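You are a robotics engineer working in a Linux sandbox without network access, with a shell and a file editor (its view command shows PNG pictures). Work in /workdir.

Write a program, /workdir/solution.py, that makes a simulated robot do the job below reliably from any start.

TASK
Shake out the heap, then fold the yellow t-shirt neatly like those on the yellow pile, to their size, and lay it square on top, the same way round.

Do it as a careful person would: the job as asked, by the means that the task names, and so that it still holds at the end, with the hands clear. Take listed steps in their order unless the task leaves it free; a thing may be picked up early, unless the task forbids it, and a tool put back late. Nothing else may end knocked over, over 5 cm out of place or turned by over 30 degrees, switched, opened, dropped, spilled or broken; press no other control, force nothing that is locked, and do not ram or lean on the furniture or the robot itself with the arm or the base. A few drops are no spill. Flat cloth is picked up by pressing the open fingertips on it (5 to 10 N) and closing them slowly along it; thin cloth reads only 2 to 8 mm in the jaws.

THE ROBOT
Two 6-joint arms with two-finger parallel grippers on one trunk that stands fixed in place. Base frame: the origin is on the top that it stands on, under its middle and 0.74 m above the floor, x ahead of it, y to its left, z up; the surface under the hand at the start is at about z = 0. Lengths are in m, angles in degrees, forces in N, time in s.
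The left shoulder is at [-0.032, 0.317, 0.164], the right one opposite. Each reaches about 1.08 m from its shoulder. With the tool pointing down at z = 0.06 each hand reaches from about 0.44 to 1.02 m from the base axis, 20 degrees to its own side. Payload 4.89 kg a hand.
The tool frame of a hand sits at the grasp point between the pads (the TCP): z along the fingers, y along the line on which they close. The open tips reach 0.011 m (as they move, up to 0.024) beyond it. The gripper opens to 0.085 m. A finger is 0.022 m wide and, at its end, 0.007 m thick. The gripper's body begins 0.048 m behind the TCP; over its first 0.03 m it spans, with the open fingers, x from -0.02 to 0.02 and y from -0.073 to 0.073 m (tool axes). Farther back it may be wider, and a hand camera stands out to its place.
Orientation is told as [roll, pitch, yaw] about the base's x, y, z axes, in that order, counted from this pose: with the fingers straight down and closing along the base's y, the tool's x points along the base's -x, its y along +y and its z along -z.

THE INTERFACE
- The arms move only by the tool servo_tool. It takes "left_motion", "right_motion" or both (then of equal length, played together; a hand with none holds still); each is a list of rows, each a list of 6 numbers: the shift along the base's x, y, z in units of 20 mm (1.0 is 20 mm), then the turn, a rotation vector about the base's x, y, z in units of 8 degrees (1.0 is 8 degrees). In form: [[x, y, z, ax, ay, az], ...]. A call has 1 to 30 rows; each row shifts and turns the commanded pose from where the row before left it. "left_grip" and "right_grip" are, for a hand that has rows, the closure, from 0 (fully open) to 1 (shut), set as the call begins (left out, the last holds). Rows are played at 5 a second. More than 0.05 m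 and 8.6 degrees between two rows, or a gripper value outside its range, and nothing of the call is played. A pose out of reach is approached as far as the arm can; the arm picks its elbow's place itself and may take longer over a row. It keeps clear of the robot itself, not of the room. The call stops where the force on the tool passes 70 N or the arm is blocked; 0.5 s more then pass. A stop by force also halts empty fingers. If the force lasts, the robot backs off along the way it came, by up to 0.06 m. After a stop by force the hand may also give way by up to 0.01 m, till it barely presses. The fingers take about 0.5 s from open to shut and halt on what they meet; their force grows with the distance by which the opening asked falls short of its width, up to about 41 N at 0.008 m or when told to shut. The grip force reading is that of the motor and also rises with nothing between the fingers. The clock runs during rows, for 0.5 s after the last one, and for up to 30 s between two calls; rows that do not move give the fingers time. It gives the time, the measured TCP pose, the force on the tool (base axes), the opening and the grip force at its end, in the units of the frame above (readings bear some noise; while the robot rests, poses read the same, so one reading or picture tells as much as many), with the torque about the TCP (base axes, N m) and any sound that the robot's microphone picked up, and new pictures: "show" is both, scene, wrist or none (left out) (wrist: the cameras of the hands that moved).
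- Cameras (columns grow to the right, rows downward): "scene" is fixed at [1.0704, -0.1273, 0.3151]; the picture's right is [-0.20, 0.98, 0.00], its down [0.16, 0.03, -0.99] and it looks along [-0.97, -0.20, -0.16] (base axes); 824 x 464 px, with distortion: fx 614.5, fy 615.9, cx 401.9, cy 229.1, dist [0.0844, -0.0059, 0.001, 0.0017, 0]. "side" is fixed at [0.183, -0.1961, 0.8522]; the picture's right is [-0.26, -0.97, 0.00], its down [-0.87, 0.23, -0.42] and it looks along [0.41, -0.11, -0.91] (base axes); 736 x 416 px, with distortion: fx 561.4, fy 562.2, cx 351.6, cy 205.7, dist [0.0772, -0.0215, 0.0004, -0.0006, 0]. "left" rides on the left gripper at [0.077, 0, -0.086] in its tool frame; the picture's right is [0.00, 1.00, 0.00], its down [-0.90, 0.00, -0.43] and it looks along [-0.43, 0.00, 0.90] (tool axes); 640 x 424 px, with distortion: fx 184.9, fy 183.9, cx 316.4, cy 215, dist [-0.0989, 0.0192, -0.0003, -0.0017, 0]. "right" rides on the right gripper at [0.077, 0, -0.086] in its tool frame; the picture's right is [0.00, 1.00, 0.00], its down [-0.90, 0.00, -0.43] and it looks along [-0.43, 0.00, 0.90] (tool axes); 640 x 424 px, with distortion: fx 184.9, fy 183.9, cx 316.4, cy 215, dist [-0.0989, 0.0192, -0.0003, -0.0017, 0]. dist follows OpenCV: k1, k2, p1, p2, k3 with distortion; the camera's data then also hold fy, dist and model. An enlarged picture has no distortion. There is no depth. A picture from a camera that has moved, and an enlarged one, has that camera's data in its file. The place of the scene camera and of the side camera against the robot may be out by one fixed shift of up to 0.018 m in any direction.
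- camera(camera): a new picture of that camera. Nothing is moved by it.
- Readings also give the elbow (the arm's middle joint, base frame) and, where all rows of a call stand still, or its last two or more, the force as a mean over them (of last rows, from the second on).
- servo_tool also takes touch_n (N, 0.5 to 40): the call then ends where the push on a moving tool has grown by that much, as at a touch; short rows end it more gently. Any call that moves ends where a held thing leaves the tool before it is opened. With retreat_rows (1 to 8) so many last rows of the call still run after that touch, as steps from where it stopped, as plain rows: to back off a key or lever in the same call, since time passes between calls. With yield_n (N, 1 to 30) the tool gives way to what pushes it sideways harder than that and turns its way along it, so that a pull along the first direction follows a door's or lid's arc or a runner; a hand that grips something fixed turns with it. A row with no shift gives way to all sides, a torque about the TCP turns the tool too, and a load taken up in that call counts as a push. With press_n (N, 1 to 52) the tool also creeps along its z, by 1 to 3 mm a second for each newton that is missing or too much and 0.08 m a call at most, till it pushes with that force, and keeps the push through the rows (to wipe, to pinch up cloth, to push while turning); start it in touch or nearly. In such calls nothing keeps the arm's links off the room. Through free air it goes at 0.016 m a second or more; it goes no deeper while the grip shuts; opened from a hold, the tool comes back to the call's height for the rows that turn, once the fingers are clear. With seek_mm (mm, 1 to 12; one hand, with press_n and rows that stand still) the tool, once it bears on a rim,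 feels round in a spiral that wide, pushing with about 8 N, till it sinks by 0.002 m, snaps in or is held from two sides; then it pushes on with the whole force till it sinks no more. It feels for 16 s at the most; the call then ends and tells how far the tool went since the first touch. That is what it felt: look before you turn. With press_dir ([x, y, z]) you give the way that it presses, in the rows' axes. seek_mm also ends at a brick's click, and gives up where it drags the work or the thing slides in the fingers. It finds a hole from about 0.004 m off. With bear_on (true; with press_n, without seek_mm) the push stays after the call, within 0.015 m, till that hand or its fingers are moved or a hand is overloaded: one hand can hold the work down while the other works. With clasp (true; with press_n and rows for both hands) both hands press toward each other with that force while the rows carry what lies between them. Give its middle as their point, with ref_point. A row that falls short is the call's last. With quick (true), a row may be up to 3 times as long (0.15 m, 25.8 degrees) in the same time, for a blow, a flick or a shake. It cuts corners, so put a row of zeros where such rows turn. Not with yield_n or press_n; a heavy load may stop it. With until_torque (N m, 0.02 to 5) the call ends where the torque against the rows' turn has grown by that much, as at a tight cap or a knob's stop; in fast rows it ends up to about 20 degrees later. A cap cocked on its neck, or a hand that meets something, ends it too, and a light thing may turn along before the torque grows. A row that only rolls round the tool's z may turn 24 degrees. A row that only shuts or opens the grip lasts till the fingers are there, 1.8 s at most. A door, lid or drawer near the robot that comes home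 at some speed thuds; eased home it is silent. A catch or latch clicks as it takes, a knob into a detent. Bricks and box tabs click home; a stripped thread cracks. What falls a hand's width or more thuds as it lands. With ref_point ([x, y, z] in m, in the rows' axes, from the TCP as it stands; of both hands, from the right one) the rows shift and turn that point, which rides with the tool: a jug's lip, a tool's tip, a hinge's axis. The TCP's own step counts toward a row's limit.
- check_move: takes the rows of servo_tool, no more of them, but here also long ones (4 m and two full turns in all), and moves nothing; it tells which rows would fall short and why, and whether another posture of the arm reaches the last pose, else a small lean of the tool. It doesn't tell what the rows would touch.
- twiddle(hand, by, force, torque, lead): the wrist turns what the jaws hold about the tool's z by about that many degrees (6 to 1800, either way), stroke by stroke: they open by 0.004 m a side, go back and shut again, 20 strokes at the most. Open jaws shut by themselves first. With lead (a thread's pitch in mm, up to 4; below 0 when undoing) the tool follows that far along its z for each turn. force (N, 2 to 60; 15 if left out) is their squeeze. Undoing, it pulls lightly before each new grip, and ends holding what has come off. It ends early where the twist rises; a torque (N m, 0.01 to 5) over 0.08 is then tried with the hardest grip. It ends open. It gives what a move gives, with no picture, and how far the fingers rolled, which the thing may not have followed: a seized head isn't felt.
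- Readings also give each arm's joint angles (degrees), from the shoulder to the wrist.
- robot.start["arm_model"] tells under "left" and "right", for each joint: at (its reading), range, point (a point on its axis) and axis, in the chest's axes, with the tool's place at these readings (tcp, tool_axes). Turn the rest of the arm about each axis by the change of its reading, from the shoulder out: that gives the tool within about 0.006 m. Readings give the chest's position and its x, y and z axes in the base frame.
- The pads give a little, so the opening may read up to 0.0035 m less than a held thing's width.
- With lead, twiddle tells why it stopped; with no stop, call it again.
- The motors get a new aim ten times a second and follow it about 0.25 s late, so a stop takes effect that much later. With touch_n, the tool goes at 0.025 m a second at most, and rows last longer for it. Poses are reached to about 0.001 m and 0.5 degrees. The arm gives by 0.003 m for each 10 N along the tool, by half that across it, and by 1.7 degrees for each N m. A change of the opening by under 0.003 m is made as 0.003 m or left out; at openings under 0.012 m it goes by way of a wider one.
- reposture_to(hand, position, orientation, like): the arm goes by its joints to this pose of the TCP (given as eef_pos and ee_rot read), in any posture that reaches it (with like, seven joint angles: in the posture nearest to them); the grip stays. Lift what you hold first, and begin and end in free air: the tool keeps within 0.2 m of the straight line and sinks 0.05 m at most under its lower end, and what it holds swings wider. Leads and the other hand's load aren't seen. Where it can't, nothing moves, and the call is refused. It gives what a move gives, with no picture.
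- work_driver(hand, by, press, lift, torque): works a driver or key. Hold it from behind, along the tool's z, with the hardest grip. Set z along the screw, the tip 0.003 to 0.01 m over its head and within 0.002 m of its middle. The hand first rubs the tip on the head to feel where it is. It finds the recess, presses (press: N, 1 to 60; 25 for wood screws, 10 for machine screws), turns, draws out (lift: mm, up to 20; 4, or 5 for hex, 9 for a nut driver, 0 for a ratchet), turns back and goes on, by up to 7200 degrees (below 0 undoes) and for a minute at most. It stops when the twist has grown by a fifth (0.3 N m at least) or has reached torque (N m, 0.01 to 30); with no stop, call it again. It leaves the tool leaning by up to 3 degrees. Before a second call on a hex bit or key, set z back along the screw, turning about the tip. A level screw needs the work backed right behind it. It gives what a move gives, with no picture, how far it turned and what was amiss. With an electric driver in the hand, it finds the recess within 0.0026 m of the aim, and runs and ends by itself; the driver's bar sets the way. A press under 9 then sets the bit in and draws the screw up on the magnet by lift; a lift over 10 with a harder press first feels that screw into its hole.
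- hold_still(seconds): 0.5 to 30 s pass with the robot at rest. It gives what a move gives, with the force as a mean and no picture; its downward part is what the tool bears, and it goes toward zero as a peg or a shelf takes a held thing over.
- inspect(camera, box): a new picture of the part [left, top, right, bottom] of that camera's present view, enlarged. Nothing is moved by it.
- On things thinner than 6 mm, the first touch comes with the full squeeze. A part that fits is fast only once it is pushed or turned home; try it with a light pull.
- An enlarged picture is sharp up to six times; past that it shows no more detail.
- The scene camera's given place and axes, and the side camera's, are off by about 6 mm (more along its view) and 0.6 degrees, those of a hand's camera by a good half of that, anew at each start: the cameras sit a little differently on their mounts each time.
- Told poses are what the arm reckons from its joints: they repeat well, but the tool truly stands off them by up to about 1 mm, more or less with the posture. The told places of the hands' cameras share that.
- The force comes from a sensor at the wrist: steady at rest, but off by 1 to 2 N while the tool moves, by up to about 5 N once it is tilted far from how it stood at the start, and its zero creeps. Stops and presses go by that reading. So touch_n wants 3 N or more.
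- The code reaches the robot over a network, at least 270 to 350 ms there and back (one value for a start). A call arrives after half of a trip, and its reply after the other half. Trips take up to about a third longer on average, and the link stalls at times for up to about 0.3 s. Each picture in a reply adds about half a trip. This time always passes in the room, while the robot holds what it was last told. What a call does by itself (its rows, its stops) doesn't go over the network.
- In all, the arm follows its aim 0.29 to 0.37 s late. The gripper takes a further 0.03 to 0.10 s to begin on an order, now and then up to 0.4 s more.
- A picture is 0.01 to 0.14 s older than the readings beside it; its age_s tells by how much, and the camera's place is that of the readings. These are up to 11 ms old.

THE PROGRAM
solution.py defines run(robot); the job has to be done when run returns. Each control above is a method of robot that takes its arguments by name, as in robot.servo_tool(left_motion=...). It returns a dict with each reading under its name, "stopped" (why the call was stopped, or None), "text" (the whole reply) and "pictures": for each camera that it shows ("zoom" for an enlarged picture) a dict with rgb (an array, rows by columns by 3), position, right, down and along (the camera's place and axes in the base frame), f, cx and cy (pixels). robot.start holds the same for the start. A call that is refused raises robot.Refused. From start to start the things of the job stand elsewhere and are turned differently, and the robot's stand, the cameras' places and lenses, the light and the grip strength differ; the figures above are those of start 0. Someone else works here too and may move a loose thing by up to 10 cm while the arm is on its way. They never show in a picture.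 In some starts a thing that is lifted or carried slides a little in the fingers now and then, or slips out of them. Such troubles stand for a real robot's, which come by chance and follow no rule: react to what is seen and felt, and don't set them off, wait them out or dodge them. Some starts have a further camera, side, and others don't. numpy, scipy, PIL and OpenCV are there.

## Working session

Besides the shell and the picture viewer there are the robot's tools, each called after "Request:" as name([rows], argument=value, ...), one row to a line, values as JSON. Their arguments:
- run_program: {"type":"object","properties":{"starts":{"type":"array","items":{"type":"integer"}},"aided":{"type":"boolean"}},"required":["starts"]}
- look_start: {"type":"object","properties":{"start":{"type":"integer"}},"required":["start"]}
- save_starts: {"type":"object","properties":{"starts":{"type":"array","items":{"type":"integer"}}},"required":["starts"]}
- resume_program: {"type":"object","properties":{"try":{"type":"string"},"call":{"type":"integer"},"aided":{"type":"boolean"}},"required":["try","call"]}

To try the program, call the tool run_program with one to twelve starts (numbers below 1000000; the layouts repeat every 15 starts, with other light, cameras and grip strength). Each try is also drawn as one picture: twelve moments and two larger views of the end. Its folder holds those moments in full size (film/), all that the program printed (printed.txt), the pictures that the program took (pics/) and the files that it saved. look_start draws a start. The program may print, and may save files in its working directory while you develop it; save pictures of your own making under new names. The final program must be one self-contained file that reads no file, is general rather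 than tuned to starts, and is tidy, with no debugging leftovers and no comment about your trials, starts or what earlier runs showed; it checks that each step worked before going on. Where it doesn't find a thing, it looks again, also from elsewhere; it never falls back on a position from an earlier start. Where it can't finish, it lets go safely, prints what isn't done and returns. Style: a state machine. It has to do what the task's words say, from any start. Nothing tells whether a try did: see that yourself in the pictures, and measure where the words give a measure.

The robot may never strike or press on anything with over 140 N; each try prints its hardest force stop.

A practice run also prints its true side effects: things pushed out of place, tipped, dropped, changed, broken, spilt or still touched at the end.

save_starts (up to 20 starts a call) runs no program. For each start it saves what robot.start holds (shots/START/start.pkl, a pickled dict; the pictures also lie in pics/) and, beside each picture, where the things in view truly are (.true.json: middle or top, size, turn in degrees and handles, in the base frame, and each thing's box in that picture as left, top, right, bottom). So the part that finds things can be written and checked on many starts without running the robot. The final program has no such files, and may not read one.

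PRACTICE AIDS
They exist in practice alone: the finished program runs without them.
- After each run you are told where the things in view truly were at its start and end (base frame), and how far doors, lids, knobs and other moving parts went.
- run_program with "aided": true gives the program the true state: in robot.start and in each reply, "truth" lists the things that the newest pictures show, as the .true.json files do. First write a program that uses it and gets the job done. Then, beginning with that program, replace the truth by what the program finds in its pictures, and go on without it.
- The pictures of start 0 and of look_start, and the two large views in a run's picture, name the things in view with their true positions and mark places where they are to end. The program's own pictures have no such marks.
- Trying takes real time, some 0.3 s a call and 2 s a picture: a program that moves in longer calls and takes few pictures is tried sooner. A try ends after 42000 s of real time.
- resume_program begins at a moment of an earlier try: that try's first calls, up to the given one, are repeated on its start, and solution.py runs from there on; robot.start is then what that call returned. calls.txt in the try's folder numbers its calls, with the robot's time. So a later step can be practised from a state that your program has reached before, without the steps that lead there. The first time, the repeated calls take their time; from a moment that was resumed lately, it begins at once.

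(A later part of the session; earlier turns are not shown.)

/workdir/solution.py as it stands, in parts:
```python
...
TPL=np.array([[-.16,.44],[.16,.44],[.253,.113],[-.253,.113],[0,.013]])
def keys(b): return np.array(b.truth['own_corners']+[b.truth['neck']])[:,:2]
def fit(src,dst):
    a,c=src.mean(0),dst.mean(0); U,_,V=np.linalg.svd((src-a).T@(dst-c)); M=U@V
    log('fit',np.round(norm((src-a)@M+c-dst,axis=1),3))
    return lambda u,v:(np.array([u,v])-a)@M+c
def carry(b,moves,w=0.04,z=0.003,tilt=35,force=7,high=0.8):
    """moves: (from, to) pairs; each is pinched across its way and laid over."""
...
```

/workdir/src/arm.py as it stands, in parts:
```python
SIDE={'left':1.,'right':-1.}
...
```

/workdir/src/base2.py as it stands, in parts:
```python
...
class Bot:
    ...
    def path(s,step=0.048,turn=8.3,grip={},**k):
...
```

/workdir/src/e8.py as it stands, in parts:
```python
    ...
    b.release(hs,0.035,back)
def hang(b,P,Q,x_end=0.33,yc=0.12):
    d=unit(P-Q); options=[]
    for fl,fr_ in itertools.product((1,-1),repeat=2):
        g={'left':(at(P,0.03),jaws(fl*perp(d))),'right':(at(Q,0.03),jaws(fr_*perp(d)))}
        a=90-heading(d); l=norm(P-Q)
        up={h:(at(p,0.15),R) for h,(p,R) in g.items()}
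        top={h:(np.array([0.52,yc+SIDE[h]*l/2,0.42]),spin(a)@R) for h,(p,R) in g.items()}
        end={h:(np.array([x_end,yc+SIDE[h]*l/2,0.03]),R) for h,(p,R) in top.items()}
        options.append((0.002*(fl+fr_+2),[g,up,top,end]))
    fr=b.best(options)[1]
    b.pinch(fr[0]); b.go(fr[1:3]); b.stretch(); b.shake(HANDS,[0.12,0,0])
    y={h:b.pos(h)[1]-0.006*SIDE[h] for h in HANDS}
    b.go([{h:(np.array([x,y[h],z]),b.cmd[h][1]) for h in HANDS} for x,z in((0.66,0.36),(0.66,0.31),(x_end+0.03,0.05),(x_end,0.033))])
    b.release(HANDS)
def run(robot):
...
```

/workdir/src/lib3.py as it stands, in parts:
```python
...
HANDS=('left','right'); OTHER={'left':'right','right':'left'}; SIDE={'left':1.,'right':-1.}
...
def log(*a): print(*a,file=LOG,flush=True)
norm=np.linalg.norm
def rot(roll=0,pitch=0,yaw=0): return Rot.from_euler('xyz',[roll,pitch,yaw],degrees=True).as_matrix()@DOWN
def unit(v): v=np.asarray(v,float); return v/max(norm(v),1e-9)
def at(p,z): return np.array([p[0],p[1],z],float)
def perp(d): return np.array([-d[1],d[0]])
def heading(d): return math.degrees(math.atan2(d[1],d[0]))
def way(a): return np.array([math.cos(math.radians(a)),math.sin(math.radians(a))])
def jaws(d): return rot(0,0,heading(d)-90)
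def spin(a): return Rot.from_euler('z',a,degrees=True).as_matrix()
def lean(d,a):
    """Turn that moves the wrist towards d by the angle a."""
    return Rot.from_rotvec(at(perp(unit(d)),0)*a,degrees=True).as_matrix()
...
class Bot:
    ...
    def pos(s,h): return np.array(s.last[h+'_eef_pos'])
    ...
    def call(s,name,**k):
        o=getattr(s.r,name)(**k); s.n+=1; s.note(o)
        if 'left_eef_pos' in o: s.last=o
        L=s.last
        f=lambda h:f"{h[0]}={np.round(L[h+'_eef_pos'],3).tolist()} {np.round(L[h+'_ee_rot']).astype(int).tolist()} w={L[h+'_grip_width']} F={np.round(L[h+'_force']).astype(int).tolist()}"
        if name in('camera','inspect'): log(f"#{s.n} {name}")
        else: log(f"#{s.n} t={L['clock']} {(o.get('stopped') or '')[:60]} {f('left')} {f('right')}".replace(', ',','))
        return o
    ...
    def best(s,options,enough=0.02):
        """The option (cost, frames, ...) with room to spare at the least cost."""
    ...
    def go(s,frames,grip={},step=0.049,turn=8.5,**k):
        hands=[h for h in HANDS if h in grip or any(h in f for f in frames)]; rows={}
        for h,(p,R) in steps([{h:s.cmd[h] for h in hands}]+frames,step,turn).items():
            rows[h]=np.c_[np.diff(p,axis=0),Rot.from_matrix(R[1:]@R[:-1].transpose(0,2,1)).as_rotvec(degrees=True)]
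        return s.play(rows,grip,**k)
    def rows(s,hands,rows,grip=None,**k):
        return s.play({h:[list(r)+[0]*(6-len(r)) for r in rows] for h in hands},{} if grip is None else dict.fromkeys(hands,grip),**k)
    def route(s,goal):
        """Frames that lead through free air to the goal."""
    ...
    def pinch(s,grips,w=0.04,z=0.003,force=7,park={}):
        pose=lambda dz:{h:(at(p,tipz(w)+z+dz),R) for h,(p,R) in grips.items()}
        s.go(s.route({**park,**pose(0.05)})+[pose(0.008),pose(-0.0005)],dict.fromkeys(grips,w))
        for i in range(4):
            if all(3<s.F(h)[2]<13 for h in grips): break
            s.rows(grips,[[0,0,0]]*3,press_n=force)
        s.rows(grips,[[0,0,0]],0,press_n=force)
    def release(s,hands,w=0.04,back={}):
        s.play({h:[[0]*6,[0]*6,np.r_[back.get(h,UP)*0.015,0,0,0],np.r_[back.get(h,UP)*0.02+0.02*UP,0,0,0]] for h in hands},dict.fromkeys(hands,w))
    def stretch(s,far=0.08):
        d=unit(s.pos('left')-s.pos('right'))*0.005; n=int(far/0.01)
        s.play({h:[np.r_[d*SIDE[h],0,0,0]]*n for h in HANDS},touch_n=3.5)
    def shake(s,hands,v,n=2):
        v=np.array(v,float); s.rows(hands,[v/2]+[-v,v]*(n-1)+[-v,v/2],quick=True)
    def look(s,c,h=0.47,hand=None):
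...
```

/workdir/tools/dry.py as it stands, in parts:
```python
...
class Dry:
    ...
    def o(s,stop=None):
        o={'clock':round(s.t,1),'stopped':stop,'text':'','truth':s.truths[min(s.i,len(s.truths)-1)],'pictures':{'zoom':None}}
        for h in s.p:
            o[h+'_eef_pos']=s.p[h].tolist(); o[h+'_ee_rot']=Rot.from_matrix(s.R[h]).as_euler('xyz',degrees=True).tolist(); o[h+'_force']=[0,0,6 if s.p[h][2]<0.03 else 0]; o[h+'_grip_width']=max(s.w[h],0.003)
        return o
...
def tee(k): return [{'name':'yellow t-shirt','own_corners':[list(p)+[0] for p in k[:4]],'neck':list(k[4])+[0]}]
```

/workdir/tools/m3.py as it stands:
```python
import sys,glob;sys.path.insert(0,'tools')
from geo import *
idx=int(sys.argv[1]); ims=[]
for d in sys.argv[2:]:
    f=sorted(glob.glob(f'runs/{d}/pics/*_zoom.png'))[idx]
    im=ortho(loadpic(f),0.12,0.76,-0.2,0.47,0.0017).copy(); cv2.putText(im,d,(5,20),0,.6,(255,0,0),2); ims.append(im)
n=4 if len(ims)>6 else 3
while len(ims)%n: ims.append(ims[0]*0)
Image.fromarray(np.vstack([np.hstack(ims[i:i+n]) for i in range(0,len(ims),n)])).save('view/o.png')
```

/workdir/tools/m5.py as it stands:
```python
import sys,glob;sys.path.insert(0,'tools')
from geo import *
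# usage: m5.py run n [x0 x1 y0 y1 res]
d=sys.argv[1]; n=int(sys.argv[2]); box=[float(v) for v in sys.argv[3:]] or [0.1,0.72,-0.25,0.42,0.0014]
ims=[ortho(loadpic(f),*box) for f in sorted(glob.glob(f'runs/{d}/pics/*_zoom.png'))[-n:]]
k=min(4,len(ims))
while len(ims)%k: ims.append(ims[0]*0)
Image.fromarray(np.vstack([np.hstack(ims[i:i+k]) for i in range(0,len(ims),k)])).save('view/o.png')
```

```bash
cd /workdir; cut -c1-190 runs/012_start14/log.txt; python tools/m5.py 012_start14 4 0.08 0.72 -0.2 0.45 0.0015
```

```text
#1 t=54.7  l=[0.337,0.337,0.024] [0,0,-55] w=0.0408 F=[-1,0,2] r=[0.582,-0.008,0.025] [0,0,-55] w=0.0403 F=[0,0,4]
#2 t=56.2  l=[0.337,0.336,0.024] [0,0,-55] w=0.0408 F=[-1,1,7] r=[0.582,-0.008,0.025] [0,0,-55] w=0.0403 F=[0,0,6]
#3 t=62.2  l=[0.337,0.337,0.026] [0,0,-55] w=0.0036 F=[-1,1,6] r=[0.583,-0.008,0.026] [0,0,-55] w=0.0041 F=[1,0,7]
#4 t=65.2  l=[0.519,0.331,0.419] [0,0,-90] w=0.0036 F=[0,0,0] r=[0.519,-0.092,0.42] [0,0,-90] w=0.0041 F=[1,0,0]
#5 t=67.9 stopped in row 8 (right hand): the force on the tool changed l=[0.519,0.364,0.42] [0,0,-90] w=0.0036 F=[0,-3,0] r=[0.519,-0.124,0.42] [0,0,-90] w=0.0041 F=[0,3,0]
#6 t=69.9  l=[0.518,0.363,0.42] [0,0,-90] w=0.0036 F=[-1,-3,0] r=[0.519,-0.124,0.42] [0,0,-90] w=0.0041 F=[0,2,1]
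#7 t=74.1  l=[0.33,0.357,0.033] [0,0,-90] w=0.0036 F=[0,-2,1] r=[0.33,-0.118,0.033] [0,0,-90] w=0.0041 F=[1,2,1]
#8 t=76.1  l=[0.33,0.357,0.088] [0,0,-90] w=0.0396 F=[0,0,0] r=[0.33,-0.118,0.088] [0,0,-90] w=0.0401 F=[0,0,0]
#9 t=79.5  l=[0.431,0.12,0.384] [0,0,0] w=0.0852 F=[0,0,0] r=[0.401,-0.3,0.25] [0,0,0] w=0.0401 F=[0,1,0]
#10 inspect
   TRUTH {'own_corners': [[0.332,-0.129,0.012],[0.503,0.12,0.011],[0.311,0.379,0.019],[0.605,0.019,0.007]],'neck': [0.526,0.267,0.002],'lies_open': 0.65,'top_z': 0.03}
fit [0.015 0.017 0.007]
#11 t=83.8  l=[0.476,0.119,0.028] [0,0,-87] w=0.0355 F=[0,0,1] r=[0.45,-0.3,0.249] [0,0,0] w=0.0401 F=[0,0,0]
#12 t=85.3  l=[0.476,0.12,0.026] [0,0,-87] w=0.0355 F=[-1,0,4] r=[0.45,-0.3,0.249] [0,0,0] w=0.0401 F=[0,0,0]
#13 t=91.3  l=[0.476,0.119,0.027] [0,0,-87] w=0.0065 F=[0,-1,5] r=[0.45,-0.3,0.249] [0,0,0] w=0.0401 F=[0,0,0]
#14 t=96.1  l=[0.116,0.1,0.04] [35,0,-87] w=0.006 F=[-1,2,0] r=[0.45,-0.3,0.249] [0,0,0] w=0.0401 F=[0,0,0]
#15 t=98.3  l=[0.096,0.1,0.089] [35,0,-87] w=0.0353 F=[-1,1,0] r=[0.45,-0.3,0.249] [0,0,0] w=0.0401 F=[0,0,0]
NO ROOM {('left', 'mast'): np.float64(-0.002)}
#16 t=101.7  l=[0.432,0.12,0.385] [0,0,0] w=0.0852 F=[0,0,0] r=[0.402,-0.3,0.25] [0,0,0] w=0.0401 F=[0,0,1]
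#17 inspect
   TRUTH {'own_corners': [[0.298,-0.128,0.01],[0.144,0.097,0.029],[0.355,0.308,0.001],[0.267,0.025,0.015]],'neck': [0.248,0.141,0.021],'lies_open': 0.39,'top_z': 0.045}
fit [0.117 0.134 0.109]
#18 t=105.4  l=[0.555,0.23,0.025] [0,0,-61] w=0.0401 F=[0,0,0] r=[0.626,-0.056,0.024] [0,0,-61] w=0.0401 F=[1,0,1]
#19 t=107.0  l=[0.555,0.23,0.022] [0,0,-61] w=0.0403 F=[-2,2,11] r=[0.626,-0.056,0.023] [0,0,-61] w=0.0401 F=[-1,0,6]
#20 t=108.6  l=[0.555,0.23,0.023] [0,0,-61] w=0.0 F=[-2,1,6] r=[0.626,-0.056,0.024] [0,0,-61] w=0.0 F=[-3,-1,9]
#21 t=112.2  l=[0.361,0.124,0.036] [35,0,-61] w=0.0 F=[-2,2,0] r=[0.564,-0.09,0.036] [35,0,-61] w=0.0 F=[0,-1,1]
#22 t=114.1  l=[0.343,0.115,0.085] [35,0,-61] w=0.0348 F=[-2,1,0] r=[0.546,-0.1,0.085] [35,0,-61] w=0.0348 F=[0,-1,0]
#23 t=117.2  l=[0.43,0.12,0.385] [0,0,0] w=0.0852 F=[0,0,0] r=[0.4,-0.301,0.251] [0,0,0] w=0.0348 F=[0,1,0]
#24 inspect
   TRUTH {'own_corners': [[0.298,-0.128,0.01],[0.144,0.097,0.029],[0.355,0.308,0.001],[0.267,0.025,0.015]],'neck': [0.248,0.141,0.021],'lies_open': 0.39,'top_z': 0.045}
#25 t=121.2  l=[0.177,0.023,0.027] [0,0,-61] w=0.0408 F=[-2,2,10] r=[0.381,-0.192,0.024] [0,0,-61] w=0.0401 F=[0,0,0]
#26 t=122.8  l=[0.176,0.023,0.027] [0,0,-61] w=0.0408 F=[-1,2,8] r=[0.381,-0.192,0.022] [0,0,-61] w=0.0403 F=[-2,-1,10]
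#27 t=128.8  l=[0.177,0.023,0.03] [0,0,-61] w=0.0072 F=[0,0,7] r=[0.381,-0.192,0.024] [0,0,-61] w=0.0 F=[2,1,6]
#28 t=132.5  l=[0.371,0.129,0.037] [-35,0,-61] w=0.0067 F=[2,-1,2] r=[0.441,-0.158,0.036] [-35,0,-61] w=0.0 F=[1,0,0]
#29 t=134.4  l=[0.388,0.138,0.085] [-35,0,-61] w=0.0348 F=[2,-1,0] r=[0.458,-0.148,0.085] [-35,0,-61] w=0.0348 F=[1,1,0]
#30 t=137.4  l=[0.431,0.12,0.386] [0,0,0] w=0.0852 F=[0,0,0] r=[0.399,-0.3,0.25] [0,0,0] w=0.0348 F=[0,0,0]
#31 inspect
   TRUTH {'own_corners': [[0.289,-0.035,0.01],[0.29,0.121,0.051],[0.347,0.319,0.001],[0.341,0.054,0.001]],'neck': [0.264,0.135,0.009],'lies_open': 0.3,'top_z': 0.071}
```

View /workdir/view/o.png

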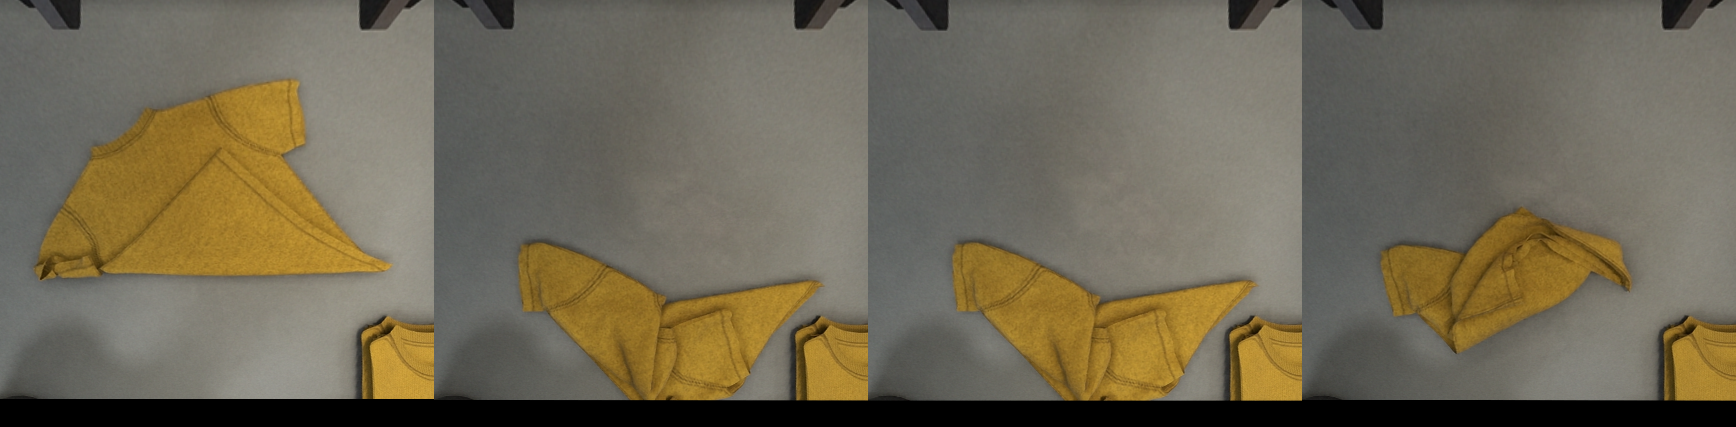

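```bash
cd /workdir
grep -H mode runs/007_start*/log.txt | tr '\n' ' '; python tools/m3.py -1 007_start1 007_start3 007_start4 007_start5 007_start8 007_start9 007_start10 007_start11 007_start12 007_start13 007_start14 008_start14; sed -n 24,40p runs/012_start14/calls.txt
```

```text
runs/007_start1/log.txt:mode hem runs/007_start10/log.txt:mode hem runs/007_start11/log.txt:mode shoulder runs/007_start12/log.txt:mode shoulder runs/007_start13/log.txt:mode hem runs/007_start14/log.txt:mode sleeve runs/007_start3/log.txt:mode hem runs/007_start4/log.txt:mode shoulder runs/007_start5/log.txt:mode hem runs/007_start7/log.txt:mode sleeve runs/007_start8/log.txt:mode shoulder runs/007_start9/log.txt:mode hem 24 54.7 s servo_tool
25 56.2 s servo_tool
26 62.2 s servo_tool
27 65.2 s servo_tool
28 67.9 s servo_tool
29 69.9 s servo_tool
30 74.1 s servo_tool
31 76.1 s servo_tool
32 79.5 s servo_tool
33 79.8 s inspect
34 83.8 s servo_tool
35 85.3 s servo_tool
36 91.3 s servo_tool
37 96.1 s servo_tool
38 98.3 s servo_tool
39 101.7 s servo_tool
40 102.1 s inspect
```

View /workdir/view/o.png

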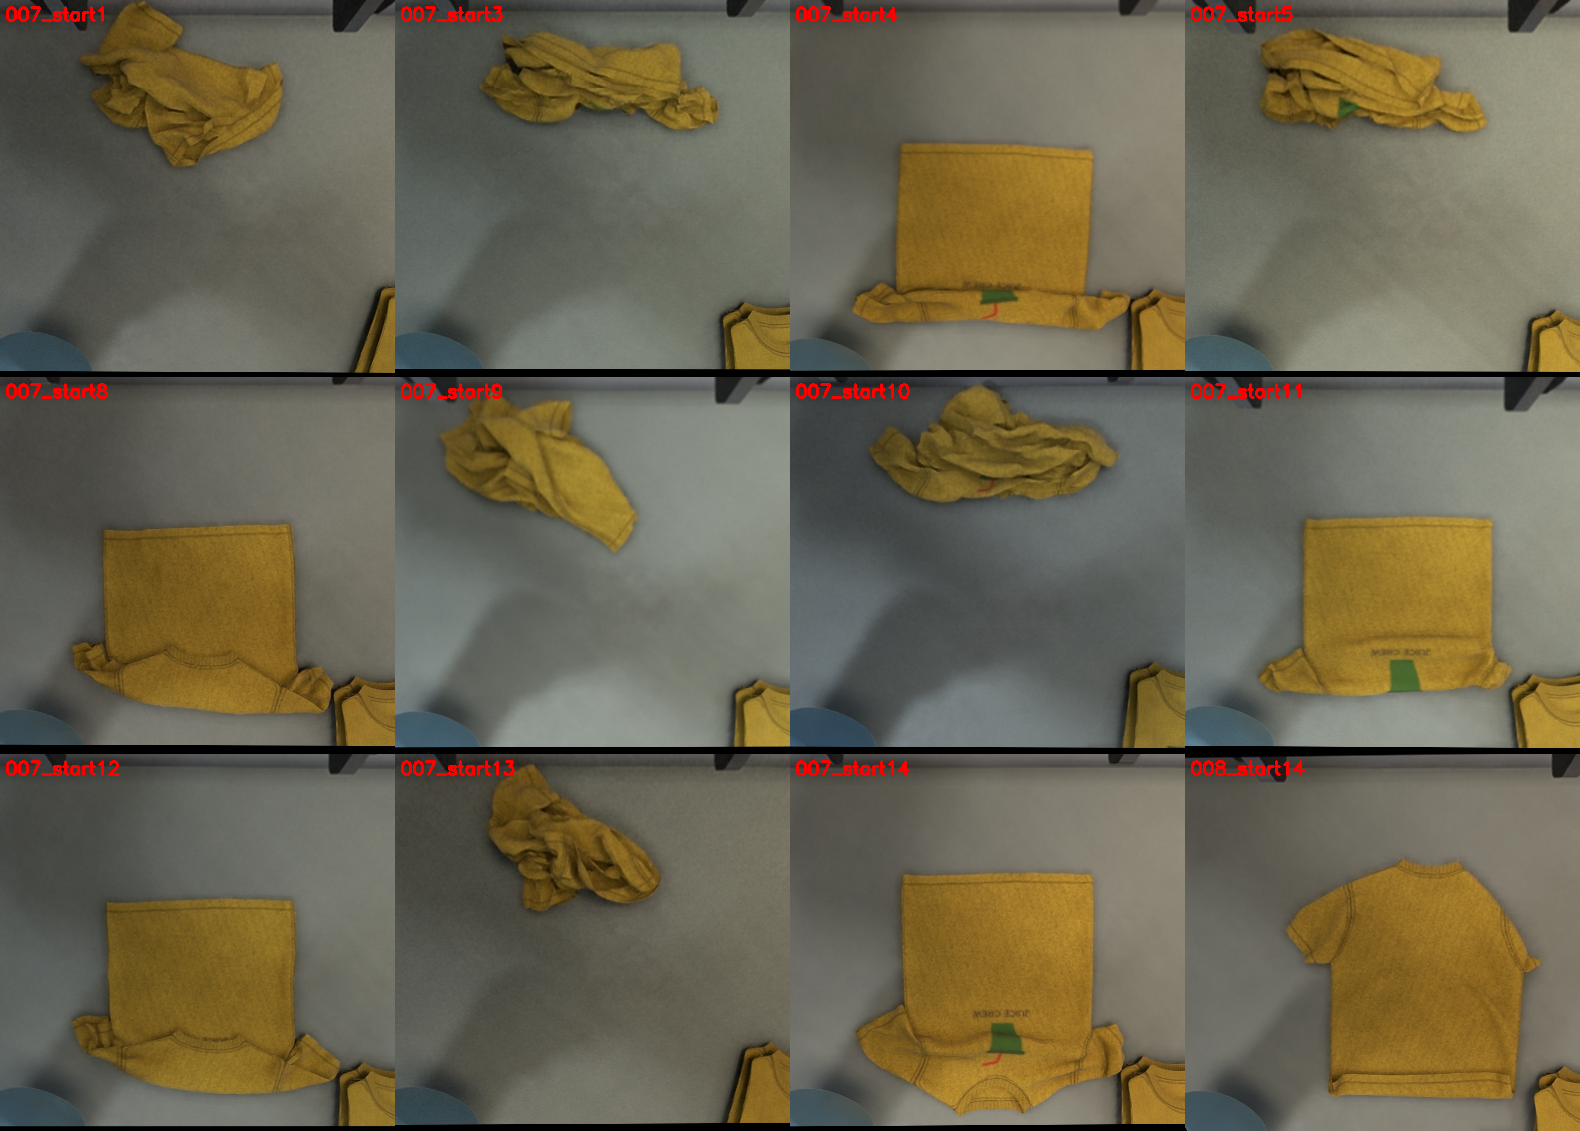

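```bash
cd /workdir; python - <<'E'
s=open('src/lib3.py').read()
s=s.replace("        s.rows(grips,[[0,0,0]],0,press_n=force)\n","        t=s.last['clock']; o=s.rows(grips,[[0,0,0]],0,press_n=force)\n        if o['clock']-t>4: log([l for l in o['text'].split('\\n') if not l.startswith(('left_','right_','chest'))])\n")
open('src/lib3.py','w').write(s)
s=open('src/e8.py').read()
s=s[:s.index('def hang')]
s+='''
def hang(b,P,Q,depth,x0,x1,yc=0.11,w=0.04,top=None):
    d=unit(P-Q); options=[]; sg=np.sign(x1-x0)
    for fl,fr_ in itertools.product((1,-1),repeat=2):
      for tl in (0,15,30):
        g={'left':(at(P,0.03),jaws(fl*perp(d))),'right':(at(Q,0.03),jaws(fr_*perp(d)))}
        a=90-heading(d); l=norm(P-Q)
        up={h:(at(p,0.12),R) for h,(p,R) in g.items()}
        def line(x,z,t=0): return {h:(np.array([x,yc+SIDE[h]*l/2,z]),lean([-1,0],t)@spin(a)@R) for h,(p,R) in g.items()}
        fr=[g,up,line(0.45,depth+0.07,tl),line(x0,depth+0.06,tl),line(x0,depth+0.02,tl),line(x1-0.03*sg,0.05),line(x1,0.033)]
        options.append((0.002*(fl+fr_+2)+tl*0.0002,fr))
    fr=b.best(options)[1]
    b.pinch(fr[0],w); b.go(fr[1:3]); b.stretch(); b.shake(HANDS,[0.10,0,0])
    y={h:b.pos(h)[1]-0.006*SIDE[h] for h in HANDS}
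    b.go([{h:(np.array([p[0],y[h],p[2]]),R) for h,(p,R) in f.items()} for f in fr[3:]],show='scene')
    b.release(HANDS)
'''
open('src/prim3.py','w').write(s)
E
cat > src/e9.py <<'E'
def run(robot):
    b=Bot(robot); c=[0.42,0.12]; ev=np.array([-.802,-.597])
    hang(b,np.array([0.408,0.358])+0.022*ev,np.array([0.574,0.135])+0.022*ev,0.375,0.19,0.62)
    b.look(c)
E
cat src/lib3.py src/prim3.py src/e9.py > solution.py
cat > /tmp/d.py <<'E'
import sys,os,time; sys.path.insert(0,'/workdir/tools'); os.chdir('/tmp')
from dry import *
exec(open('/workdir/solution.py').read())
D=[[0.332,-0.129],[0.503,0.12],[0.311,0.379],[0.605,0.019],[0.526,0.267]]
t=time.time(); run(Dry([0.431,0.12,0.384],[0.4,-0.3,0.25],[tee(D)])); print(time.time()-t)
E
python /tmp/d.py; cut -c1-170 /tmp/log.txt | grep -v TRUTH
```

```text
0.01815652847290039
#1 t=3.7  l=[0.39,0.345,0.024] [0,0,-53] w=0.04 F=[0,0,6] r=[0.556,0.122,0.024] [0,0,-53] w=0.04 F=[0,0,6]
#2 t=5.0  l=[0.39,0.345,0.024] [0,0,-53] w=0.003 F=[0,0,6] r=[0.556,0.122,0.024] [0,0,-53] w=0.003 F=[0,0,6]
#3 t=8.1  l=[0.45,0.249,0.447] [0,0,-90] w=0.003 F=[0,0,0] r=[0.45,-0.029,0.447] [0,0,-90] w=0.003 F=[0,0,0]
#4 t=10.8 touch l=[0.45,0.264,0.447] [0,0,-90] w=0.003 F=[0,0,0] r=[0.45,-0.044,0.447] [0,0,-90] w=0.003 F=[0,0,0]
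#5 t=12.9  l=[0.45,0.264,0.447] [0,0,-90] w=0.003 F=[0,0,0] r=[0.45,-0.044,0.447] [0,0,-90] w=0.003 F=[0,0,0]
#6 t=17.8  l=[0.62,0.258,0.033] [0,0,-90] w=0.003 F=[0,0,0] r=[0.62,-0.038,0.033] [0,0,-90] w=0.003 F=[0,0,0]
#7 t=19.7  l=[0.62,0.258,0.088] [0,0,-90] w=0.04 F=[0,0,0] r=[0.62,-0.038,0.088] [0,0,-90] w=0.04 F=[0,0,0]
#8 t=23.2  l=[0.431,0.12,0.384] [0,0,0] w=0.085 F=[0,0,0] r=[0.4,-0.3,0.25] [0,0,0] w=0.04 F=[0,0,0]
#9 inspect
```

Request:
resume_program(try="012_start14", call=33, aided=true)

```text
start 14: the program ran to its end; ended at 110 s after 10 calls; force stops 0; side effects: none; picture: runs/013_start14/film.png
truly, at the start (base frame, m): yellow t-shirt middle [0.323, 0.371, 0.032], its own corners (two of the hem, then the upper outer ends) [[0.317, 0.292, 0.001], [0.319, 0.365, 0.001], [0.428, 0.407, 0.001], [0.239, 0.327, 0.001]], the middle of its top edge [0.357, 0.451, 0.005], 21% lying open
truly, at the end (base frame, m): yellow t-shirt middle [0.495, 0.096, 0.004], its own corners (two of the hem, then the upper outer ends) [[0.275, -0.072, 0.014], [0.274, 0.237, 0.008], [0.587, 0.337, 0.001], [0.605, -0.138, 0.007]], the middle of its top edge [0.657, 0.112, 0.002], 91% lying open; folded yellow t-shirt middle [0.137, -0.176, 0.031], turned -91.0 degrees; folded yellow t-shirt middle [0.147, -0.173, 0.01], turned -93.0 degrees
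```

```bash
cd /workdir; cut -c1-400 runs/013_start14/log.txt; python tools/m5.py 013_start14 1 0.08 0.72 -0.2 0.45 0.0012
```

```text
#1 t=83.6  l=[0.39,0.345,0.025] [0,0,-53] w=0.0401 F=[-1,0,1] r=[0.556,0.122,0.025] [0,0,-53] w=0.0401 F=[0,0,2]
#2 t=85.1  l=[0.391,0.345,0.024] [0,0,-53] w=0.0403 F=[-2,0,6] r=[0.556,0.122,0.025] [0,0,-53] w=0.0401 F=[-1,0,6]
#3 t=91.2  l=[0.391,0.345,0.026] [0,0,-53] w=0.0041 F=[-5,-1,25] r=[0.556,0.122,0.026] [0,0,-53] w=0.0041 F=[0,0,7]
['clock: 91.2', "left joints allow a turn about the tool's z of: [110.0, -230.0]", "right joints allow a turn about the tool's z of: [80.0, -260.0]"]
#4 t=94.6  l=[0.45,0.248,0.451] [0,0,-90] w=0.0041 F=[0,0,0] r=[0.449,-0.03,0.444] [0,0,-90] w=0.0036 F=[0,1,0]
   drift left [ 0.0005  0.0005 -0.006 ]
#5 t=96.3 stopped in row 4 (left hand): the force on the tool changed  l=[0.45,0.259,0.45] [0,0,-90] w=0.0041 F=[0,-2,0] r=[0.45,-0.04,0.444] [0,0,-90] w=0.0036 F=[0,2,0]
#6 t=98.4  l=[0.449,0.259,0.45] [0,0,-90] w=0.0041 F=[-1,-2,0] r=[0.449,-0.04,0.444] [0,0,-90] w=0.0036 F=[1,3,0]
#7 t=103.2  l=[0.619,0.253,0.034] [0,0,-90] w=0.0041 F=[-1,-1,1] r=[0.62,-0.035,0.033] [0,0,-90] w=0.0036 F=[0,1,1]
#8 t=105.3  l=[0.62,0.254,0.089] [0,0,-90] w=0.0401 F=[0,0,0] r=[0.62,-0.035,0.087] [0,0,-90] w=0.0401 F=[0,0,0]
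#9 t=108.9  l=[0.431,0.121,0.384] [0,0,0] w=0.0852 F=[0,0,0] r=[0.4,-0.301,0.249] [0,0,0] w=0.0401 F=[0,0,1]
#10 inspect
   TRUTH {'own_corners': [[0.275,-0.072,0.014],[0.274,0.237,0.008],[0.587,0.337,0.001],[0.605,-0.138,0.007]],'neck': [0.657,0.112,0.002],'lies_open': 0.91,'top_z': 0.026}
```

View /workdir/runs/013_start14/film.png

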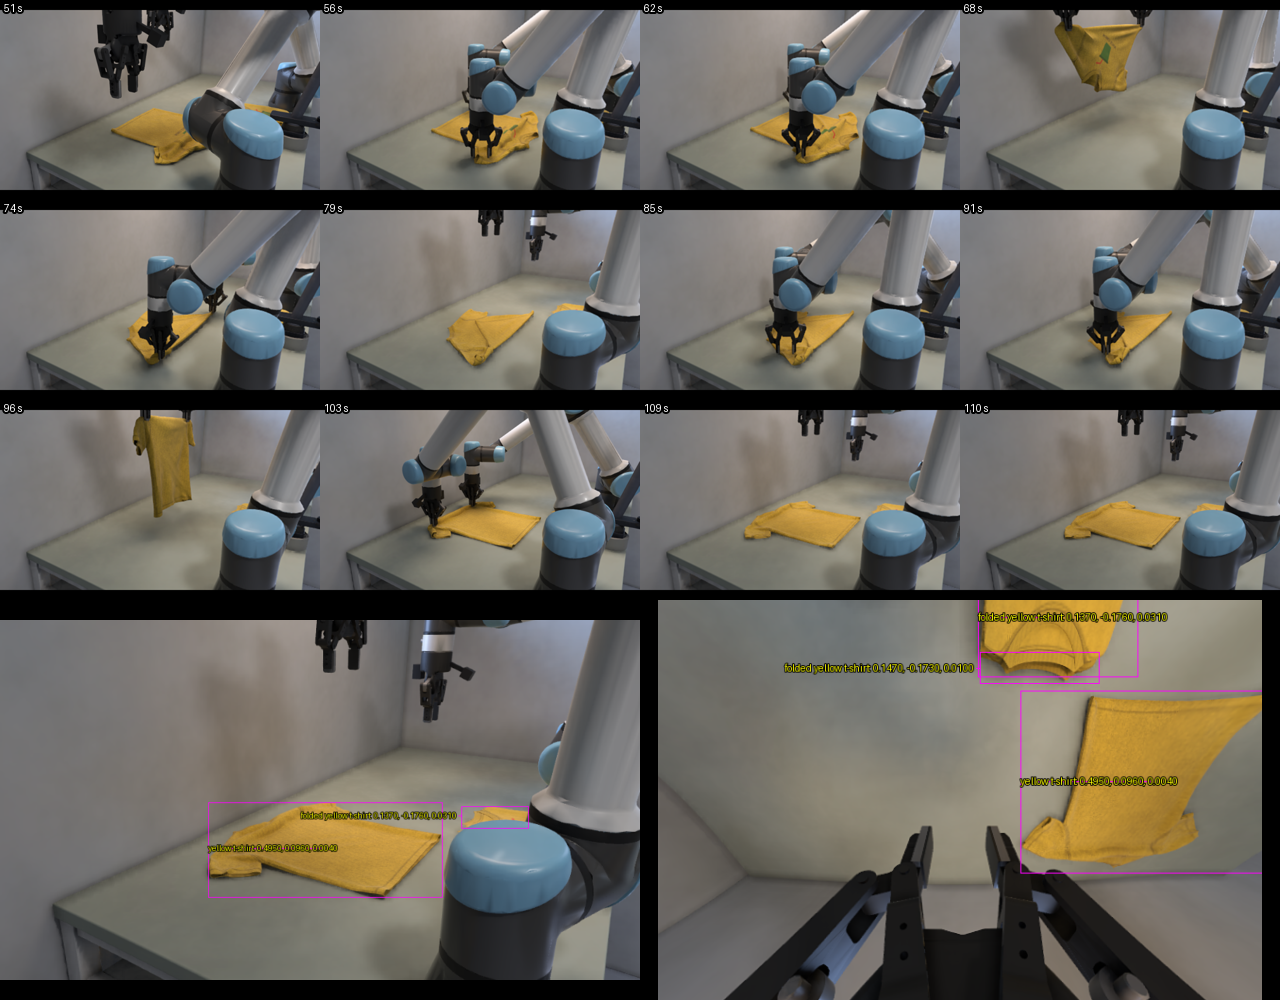

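View /workdir/view/o.png

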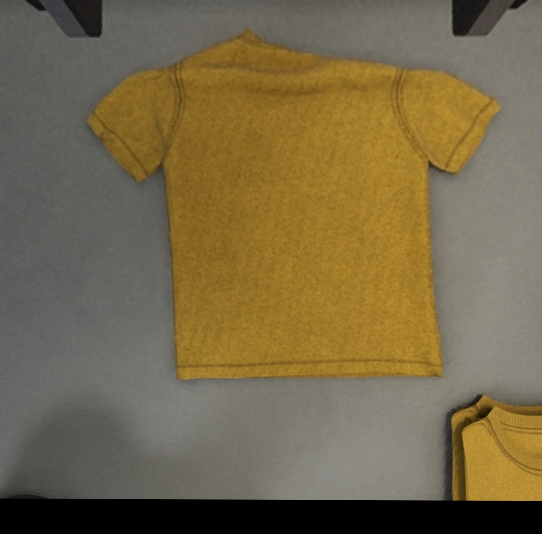

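```bash
cd /workdir
python - <<'E'
s=open('src/prim3.py').read()
s=s.replace("def hang(b,P,Q,depth,x0,x1,yc=0.11,w=0.04,top=None):","def hang(b,P,Q,depth,x0,x1,yc=0.11,w=0.04,close=None,end=0):")
s=s.replace("g={'left':(at(P,0.03),jaws(fl*perp(d))),'right':(at(Q,0.03),jaws(fr_*perp(d)))}","cl=close or (perp(d),perp(d)); g={'left':(at(P,0.03),jaws(fl*cl[0])),'right':(at(Q,0.03),jaws(fr_*cl[1]))}")
s=s.replace("line(x1-0.03*sg,0.05),line(x1,0.033)","line(x1-0.03*sg,0.045,end),line(x1,0.03,end*0.5)")
s+='''
def transport(b,P,d,size=0.22,w=0.05,z=0.012):
    """P: on the fold edge, d: from it toward the collar; face: +1 if the front is up"""
    c=np.array(b.pile['centre'][:2]); e=way(b.pile['yaw']+90 if 'yaw' in b.pile else 0); H=0.042
    F=c-e*0.115; options=[]
    for h in HANDS:
      for f in (1,-1):
        for turn in (0,360,-360):
          for tl in (0,15,30):
           for pk in ([0.45,0.55,0.25],[0.2,0.75,0.3],[0.5,0.3,0.25]):
            o=OTHER[h]; R=jaws(f*d); a=(heading(e)-heading(-d)+180)%360-180+turn
            if abs(a)>200: continue
            S=spin(a)@R; L=lean(e,tl); park={o:(np.array(pk)*[1,SIDE[o],1],rot(0,0,20*SIDE[o]))}
            top=at(F+e*(size+0.03),H+size+0.07)
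            fr=[{h:(at(P,0.03),R),**park},{h:(at(P+d*size*0.7,size*0.8+0.03),R)},{h:(at(P+d*size*0.7,size+0.1),R)},{h:((top+at(P+d*size*0.7,size+0.1))/2,spin(a/2)@R)},{h:(top,S)},
                {h:(at(F+e*(size+0.01),H+size+0.025),S),'step':0.02},{h:(at(F+e*0.03,H+0.06),L@S),'step':0.025},{h:(at(F+e*0.015,H+0.04),L@S),'step':0.01}]
            options.append((tl*0.0002+abs(a)*0.00001,fr,h,park))
    _,fr,h,park=b.best(options)
    b.pinch({h:fr[0][h]},w,z,8,park)
    b.go(fr[1:5],step=0.035,show='both')
    b.go(fr[5:],show='wrist')
    b.release([h],0.04)
    p=b.pos(h)
    b.go([{h:(at(p,0.2),b.cmd[h][1])},{h:(np.array([0.3,c[1],0.3]),b.cmd[h][1])}],{h:0.085})
    b.go(b.route({h:(np.array([c[0]+0.08,c[1],0.3]),rot())}))
    b.call('inspect',camera=h,box=[130,10,502,256])
'''
open('src/prim3.py','w').write(s)
E
cat > src/e10.py <<'E'
def frame(b):
    k=keys(b); return fit(TPL[:4],k[:4])
def run(robot):
    b=Bot(robot); c=[0.42,0.12]; ev=np.array([-.802,-.597]); eu=np.array([.597,-.802]); log(b.pile)
    A,B=np.array([0.408,0.358]),np.array([0.574,0.135]); sa,sb=0.92*eu-0.39*ev,-0.92*eu-0.39*ev
    hang(b,A+0.012*sa+0.013*ev,B+0.012*sb+0.013*ev,0.39,0.19,0.63,close=(eu,eu),end=25)
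    b.look(c); W=frame(b)
    for s in (1,-1):
        k=keys(b); i=int(s>0); tipp=k[3-i]
        G=[W(s*0.14,0.42),tipp+W(s*-0.032,0.018)-W(0,0)]; eu=W(s,0)-W(0,0)
        carry(b,[(g,g-eu*(2*((g-W(0,0))@eu-0.092)-0.02)) for g in G])
        b.look(c); sh=keys(b)[4]-k[4]; log('shift',sh); W=lambda u,v,W0=W,sh=sh:W0(u,v)+sh
    carry(b,[(W(s*0.068,0.422),W(s*0.068,0.06)) for s in (1,-1)],z=0.006)
    b.look(c)
    transport(b,W(0,0.21),W(0,0)-W(0,1))
E
cat src/lib3.py src/prim3.py src/e10.py > solution.py
cat > /tmp/d.py <<'E'
import sys,os,time; sys.path.insert(0,'/workdir/tools'); os.chdir('/tmp')
from dry import *
exec(open('/workdir/solution.py').read())
D=[[0.332,-0.129],[0.503,0.12],[0.311,0.379],[0.605,0.019],[0.526,0.267]]
F=[[0.255,-0.062],[0.254,0.247],[0.587,0.337],[0.595,-0.138],[0.657,0.102]]
P=[{'name':'folded','centre':[0.137,-0.176,0.031],'yaw':-91}]
t=time.time(); run(Dry([0.431,0.12,0.384],[0.4,-0.3,0.25],[tee(D)+P,tee(F)+P])); print(time.time()-t)
E
python /tmp/d.py; cut -c1-170 /tmp/log.txt | grep -v TRUTH; python - <<'E'
import json,glob
print([t for t in json.load(open(glob.glob('/workdir/shots/14/pics/*side.true.json')[0])) ] if 1 else 0)
E
```

```text
0.19941139221191406
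{'name': 'folded', 'centre': [0.137, -0.176, 0.031], 'yaw': -91}
#1 t=3.9  l=[0.408,0.344,0.024] [0,0,37] w=0.04 F=[0,0,6] r=[0.561,0.139,0.024] [0,0,37] w=0.04 F=[0,0,6]
#2 t=5.2  l=[0.408,0.344,0.024] [0,0,37] w=0.003 F=[0,0,6] r=[0.561,0.139,0.024] [0,0,37] w=0.003 F=[0,0,6]
#3 t=8.3  l=[0.45,0.238,0.462] [0,0,0] w=0.003 F=[0,0,0] r=[0.45,-0.018,0.462] [0,0,0] w=0.003 F=[0,0,0]
#4 t=11.0 touch l=[0.45,0.253,0.462] [0,0,0] w=0.003 F=[0,0,0] r=[0.45,-0.033,0.462] [0,0,0] w=0.003 F=[0,0,0]
#5 t=13.1  l=[0.45,0.253,0.462] [0,0,0] w=0.003 F=[0,0,0] r=[0.45,-0.033,0.462] [0,0,0] w=0.003 F=[0,0,0]
#6 t=18.4  l=[0.63,0.247,0.03] [0,-12,0] w=0.003 F=[0,0,0] r=[0.63,-0.027,0.03] [0,-12,0] w=0.003 F=[0,0,0]
#7 t=20.3  l=[0.63,0.247,0.085] [0,-12,0] w=0.04 F=[0,0,0] r=[0.63,-0.027,0.085] [0,-12,0] w=0.04 F=[0,0,0]
#8 t=23.2  l=[0.431,0.12,0.384] [0,0,0] w=0.085 F=[0,0,0] r=[0.4,-0.3,0.25] [0,0,0] w=0.04 F=[0,0,0]
#9 inspect
fit [0.008 0.007 0.015 0.017]
#10 t=27.7  l=[0.57,0.305,0.024] [0,0,1] w=0.04 F=[0,0,6] r=[0.277,0.234,0.024] [0,0,1] w=0.04 F=[0,0,6]
#11 t=29.0  l=[0.57,0.305,0.024] [0,0,1] w=0.003 F=[0,0,6] r=[0.277,0.234,0.024] [0,0,1] w=0.003 F=[0,0,6]
#12 t=32.5  l=[0.573,0.096,0.038] [35,0,1] w=0.003 F=[0,0,0] r=[0.278,0.158,0.038] [35,0,1] w=0.003 F=[0,0,0]
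#13 t=34.4  l=[0.573,0.076,0.086] [35,0,1] w=0.03500000000000001 F=[0,0,0] r=[0.279,0.138,0.086] [35,0,1] w=0.03500000000000001 F=[0,0,0]
#14 t=37.7  l=[0.431,0.12,0.386] [0,0,0] w=0.085 F=[0,0,0] r=[0.4,-0.3,0.252] [0,0,0] w=0.03500000000000001 F=[0,0,0]
#15 inspect
shift [0. 0.]
#16 t=41.5  l=[0.282,-0.046,0.026] [0,0,1] w=0.04 F=[0,0,6] r=[0.576,-0.106,0.026] [0,0,1] w=0.04 F=[0,0,6]
#17 t=42.8  l=[0.282,-0.046,0.026] [0,0,1] w=0.003 F=[0,0,6] r=[0.576,-0.106,0.026] [0,0,1] w=0.003 F=[0,0,6]
#18 t=46.1  l=[0.28,0.03,0.038] [-35,0,1] w=0.003 F=[0,0,0] r=[0.573,0.099,0.038] [-35,0,1] w=0.003 F=[0,0,0]
#19 t=48.0  l=[0.28,0.05,0.086] [-35,0,1] w=0.03500000000000001 F=[0,0,0] r=[0.573,0.119,0.086] [-35,0,1] w=0.03500000000000001 F=[0,0,0]
#20 t=51.3  l=[0.431,0.12,0.386] [0,0,0] w=0.085 F=[0,0,0] r=[0.4,-0.3,0.252] [0,0,0] w=0.03500000000000001 F=[0,0,0]
#21 inspect
shift [0. 0.]
NO ROOM {('left', 'joints'): np.float64(-0.003), ('left', 'self'): np.float64(-0.025), ('left', 'wall'): np.float64(-0.084), ('right', 'wall'): np.float64(-0.091)}
#22 t=55.6  l=[0.276,0.162,0.029] [0,-30,-89] w=0.04 F=[0,0,6] r=[0.278,0.026,0.029] [0,30,-89] w=0.04 F=[0,0,6]
#23 t=56.9  l=[0.276,0.162,0.029] [0,-30,-89] w=0.003 F=[0,0,6] r=[0.278,0.026,0.029] [0,30,-89] w=0.003 F=[0,0,6]
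#24 t=61.8  l=[0.638,0.167,0.041] [-39,-24,-71] w=0.003 F=[0,0,0] r=[0.64,0.031,0.041] [-39,24,-107] w=0.003 F=[0,0,0]
#25 t=63.7  l=[0.655,0.185,0.086] [-39,-24,-71] w=0.03500000000000001 F=[0,0,0] r=[0.658,0.014,0.086] [-39,24,-107] w=0.03500000000000001 F=[0,0,0]
NO ROOM {('left', 'wall'): np.float64(-0.101), ('right', 'wall'): np.float64(-0.108)}
#26 t=67.6  l=[0.431,0.12,0.386] [0,0,0] w=0.085 F=[0,0,0] r=[0.4,-0.3,0.252] [0,0,0] w=0.03500000000000001 F=[0,0,0]
#27 inspect
#28 t=72.0  l=[0.45,0.55,0.252] [0,0,20] w=0.085 F=[0,0,0] r=[0.489,0.097,0.034] [0,0,91] w=0.05 F=[0,0,0]
#29 t=73.7  l=[0.45,0.55,0.252] [0,0,20] w=0.085 F=[0,0,0] r=[0.489,0.097,0.034] [0,0,91] w=0.05 F=[0,0,0]
#30 t=75.4  l=[0.45,0.55,0.252] [0,0,20] w=0.085 F=[0,0,0] r=[0.489,0.097,0.034] [0,0,91] w=0.05 F=[0,0,0]
#31 t=77.1  l=[0.45,0.55,0.252] [0,0,20] w=0.085 F=[0,0,0] r=[0.489,0.097,0.034] [0,0,91] w=0.05 F=[0,0,0]
#32 t=78.8  l=[0.45,0.55,0.252] [0,0,20] w=0.085 F=[0,0,0] r=[0.489,0.097,0.034] [0,0,91] w=0.05 F=[0,0,0]
#33 t=80.1  l=[0.45,0.55,0.252] [0,0,20] w=0.085 F=[0,0,0] r=[0.489,0.097,0.034] [0,0,91] w=0.003 F=[0,0,0]
#34 t=87.2  l=[0.45,0.55,0.252] [0,0,20] w=0.085 F=[0,0,0] r=[0.323,-0.14,0.33] [0,0,-66] w=0.003 F=[0,0,0]
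#35 t=88.9  l=[0.45,0.55,0.252] [0,0,20] w=0.085 F=[0,0,0] r=[0.272,-0.178,0.332] [0,0,-91] w=0.003 F=[0,0,0]
#36 t=93.4  l=[0.45,0.55,0.252] [0,0,20] w=0.085 F=[0,0,0] r=[0.037,-0.174,0.082] [0,0,-91] w=0.003 F=[0,0,0]
#37 t=95.3  l=[0.45,0.55,0.252] [0,0,20] w=0.085 F=[0,0,0] r=[0.037,-0.174,0.137] [0,0,-91] w=0.04 F=[0,0,0]
#38 t=98.0  l=[0.45,0.55,0.252] [0,0,20] w=0.085 F=[0,0,0] r=[0.3,-0.176,0.3] [0,0,-91] w=0.085 F=[0,0,0]
#39 t=101.3  l=[0.45,0.55,0.252] [0,0,20] w=0.085 F=[0,0,0] r=[0.217,-0.176,0.3] [0,0,0] w=0.085 F=[0,0,0]
#40 inspect
['time_s', 'things']
```

```bash
cd /workdir; python - <<'E'
import json,glob
print([t for t in json.load(open(glob.glob('/workdir/shots/14/pics/*side.true.json')[0]))['things'] if t['name'].startswith('folded')][:1])
E
sed -i 's/for s in (1,-1)\],z=0.006)/for s in (1,-1)],z=0.006,tilt=0)/' src/e10.py; cat src/lib3.py src/prim3.py src/e10.py > solution.py; python /tmp/d.py; cut -c1-170 /tmp/log.txt | grep -v TRUTH | sed -n 24,34p
```

```text
[]
0.14363455772399902
#21 inspect
shift [0. 0.]
#22 t=55.6  l=[0.276,0.162,0.029] [0,0,-89] w=0.04 F=[0,0,6] r=[0.278,0.026,0.029] [0,0,91] w=0.04 F=[0,0,6]
#23 t=56.9  l=[0.276,0.162,0.029] [0,0,-89] w=0.003 F=[0,0,6] r=[0.278,0.026,0.029] [0,0,91] w=0.003 F=[0,0,6]
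#24 t=61.8  l=[0.638,0.167,0.041] [0,0,-89] w=0.003 F=[0,0,0] r=[0.64,0.031,0.041] [0,0,91] w=0.003 F=[0,0,0]
#25 t=63.7  l=[0.638,0.167,0.096] [0,0,-89] w=0.03500000000000001 F=[0,0,0] r=[0.64,0.031,0.096] [0,0,91] w=0.03500000000000001 F=[0,0,0]
#26 t=67.2  l=[0.431,0.12,0.386] [0,0,0] w=0.085 F=[0,0,0] r=[0.4,-0.3,0.252] [0,0,0] w=0.03500000000000001 F=[0,0,0]
#27 inspect
#28 t=71.6  l=[0.45,0.55,0.252] [0,0,20] w=0.085 F=[0,0,0] r=[0.489,0.097,0.034] [0,0,91] w=0.05 F=[0,0,0]
#29 t=73.3  l=[0.45,0.55,0.252] [0,0,20] w=0.085 F=[0,0,0] r=[0.489,0.097,0.034] [0,0,91] w=0.05 F=[0,0,0]
#30 t=75.0  l=[0.45,0.55,0.252] [0,0,20] w=0.085 F=[0,0,0] r=[0.489,0.097,0.034] [0,0,91] w=0.05 F=[0,0,0]
```

```bash
cd /workdir; python - <<'E'
import json,glob
for f in glob.glob('/workdir/shots/14/pics/*.true.json'): print([t for t in json.load(open(f))['things'] if 'folded' in t['name']][:1])
E
sed -i "s/c=np.array(b.pile\['centre'\]\[:2\]); e=way(b.pile\['yaw'\]+90 if 'yaw' in b.pile else 0)/c=np.array([0.137,-0.176]); e=way(-1)/" src/prim3.py; cat src/lib3.py src/prim3.py src/e10.py > solution.py; python /tmp/d.py
```

```text
[]
[]
[]
[]
0.14175105094909668
```

Request:
resume_program(try="012_start14", call=33, aided=true)

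```text
start 14: the program ran to its end; ended at 187 s after 41 calls; force stops 0; side effects: none; picture: runs/014_start14/film.png
truly, at the start (base frame, m): yellow t-shirt middle [0.323, 0.371, 0.032], its own corners (two of the hem, then the upper outer ends) [[0.317, 0.292, 0.001], [0.319, 0.365, 0.001], [0.428, 0.407, 0.001], [0.239, 0.327, 0.001]], the middle of its top edge [0.357, 0.451, 0.005], 21% lying open
truly, at the end (base frame, m): yellow t-shirt middle [0.127, -0.178, 0.064], its own corners (two of the hem, then the upper outer ends) [[0.146, -0.148, 0.043], [0.131, -0.16, 0.043], [0.245, -0.22, 0.046], [0.218, -0.122, 0.052]], the middle of its top edge [0.194, -0.185, 0.055], 25% lying open; folded yellow t-shirt middle [0.137, -0.176, 0.031], turned -91.0 degrees; folded yellow t-shirt middle [0.147, -0.173, 0.01], turned -93.0 degrees
```

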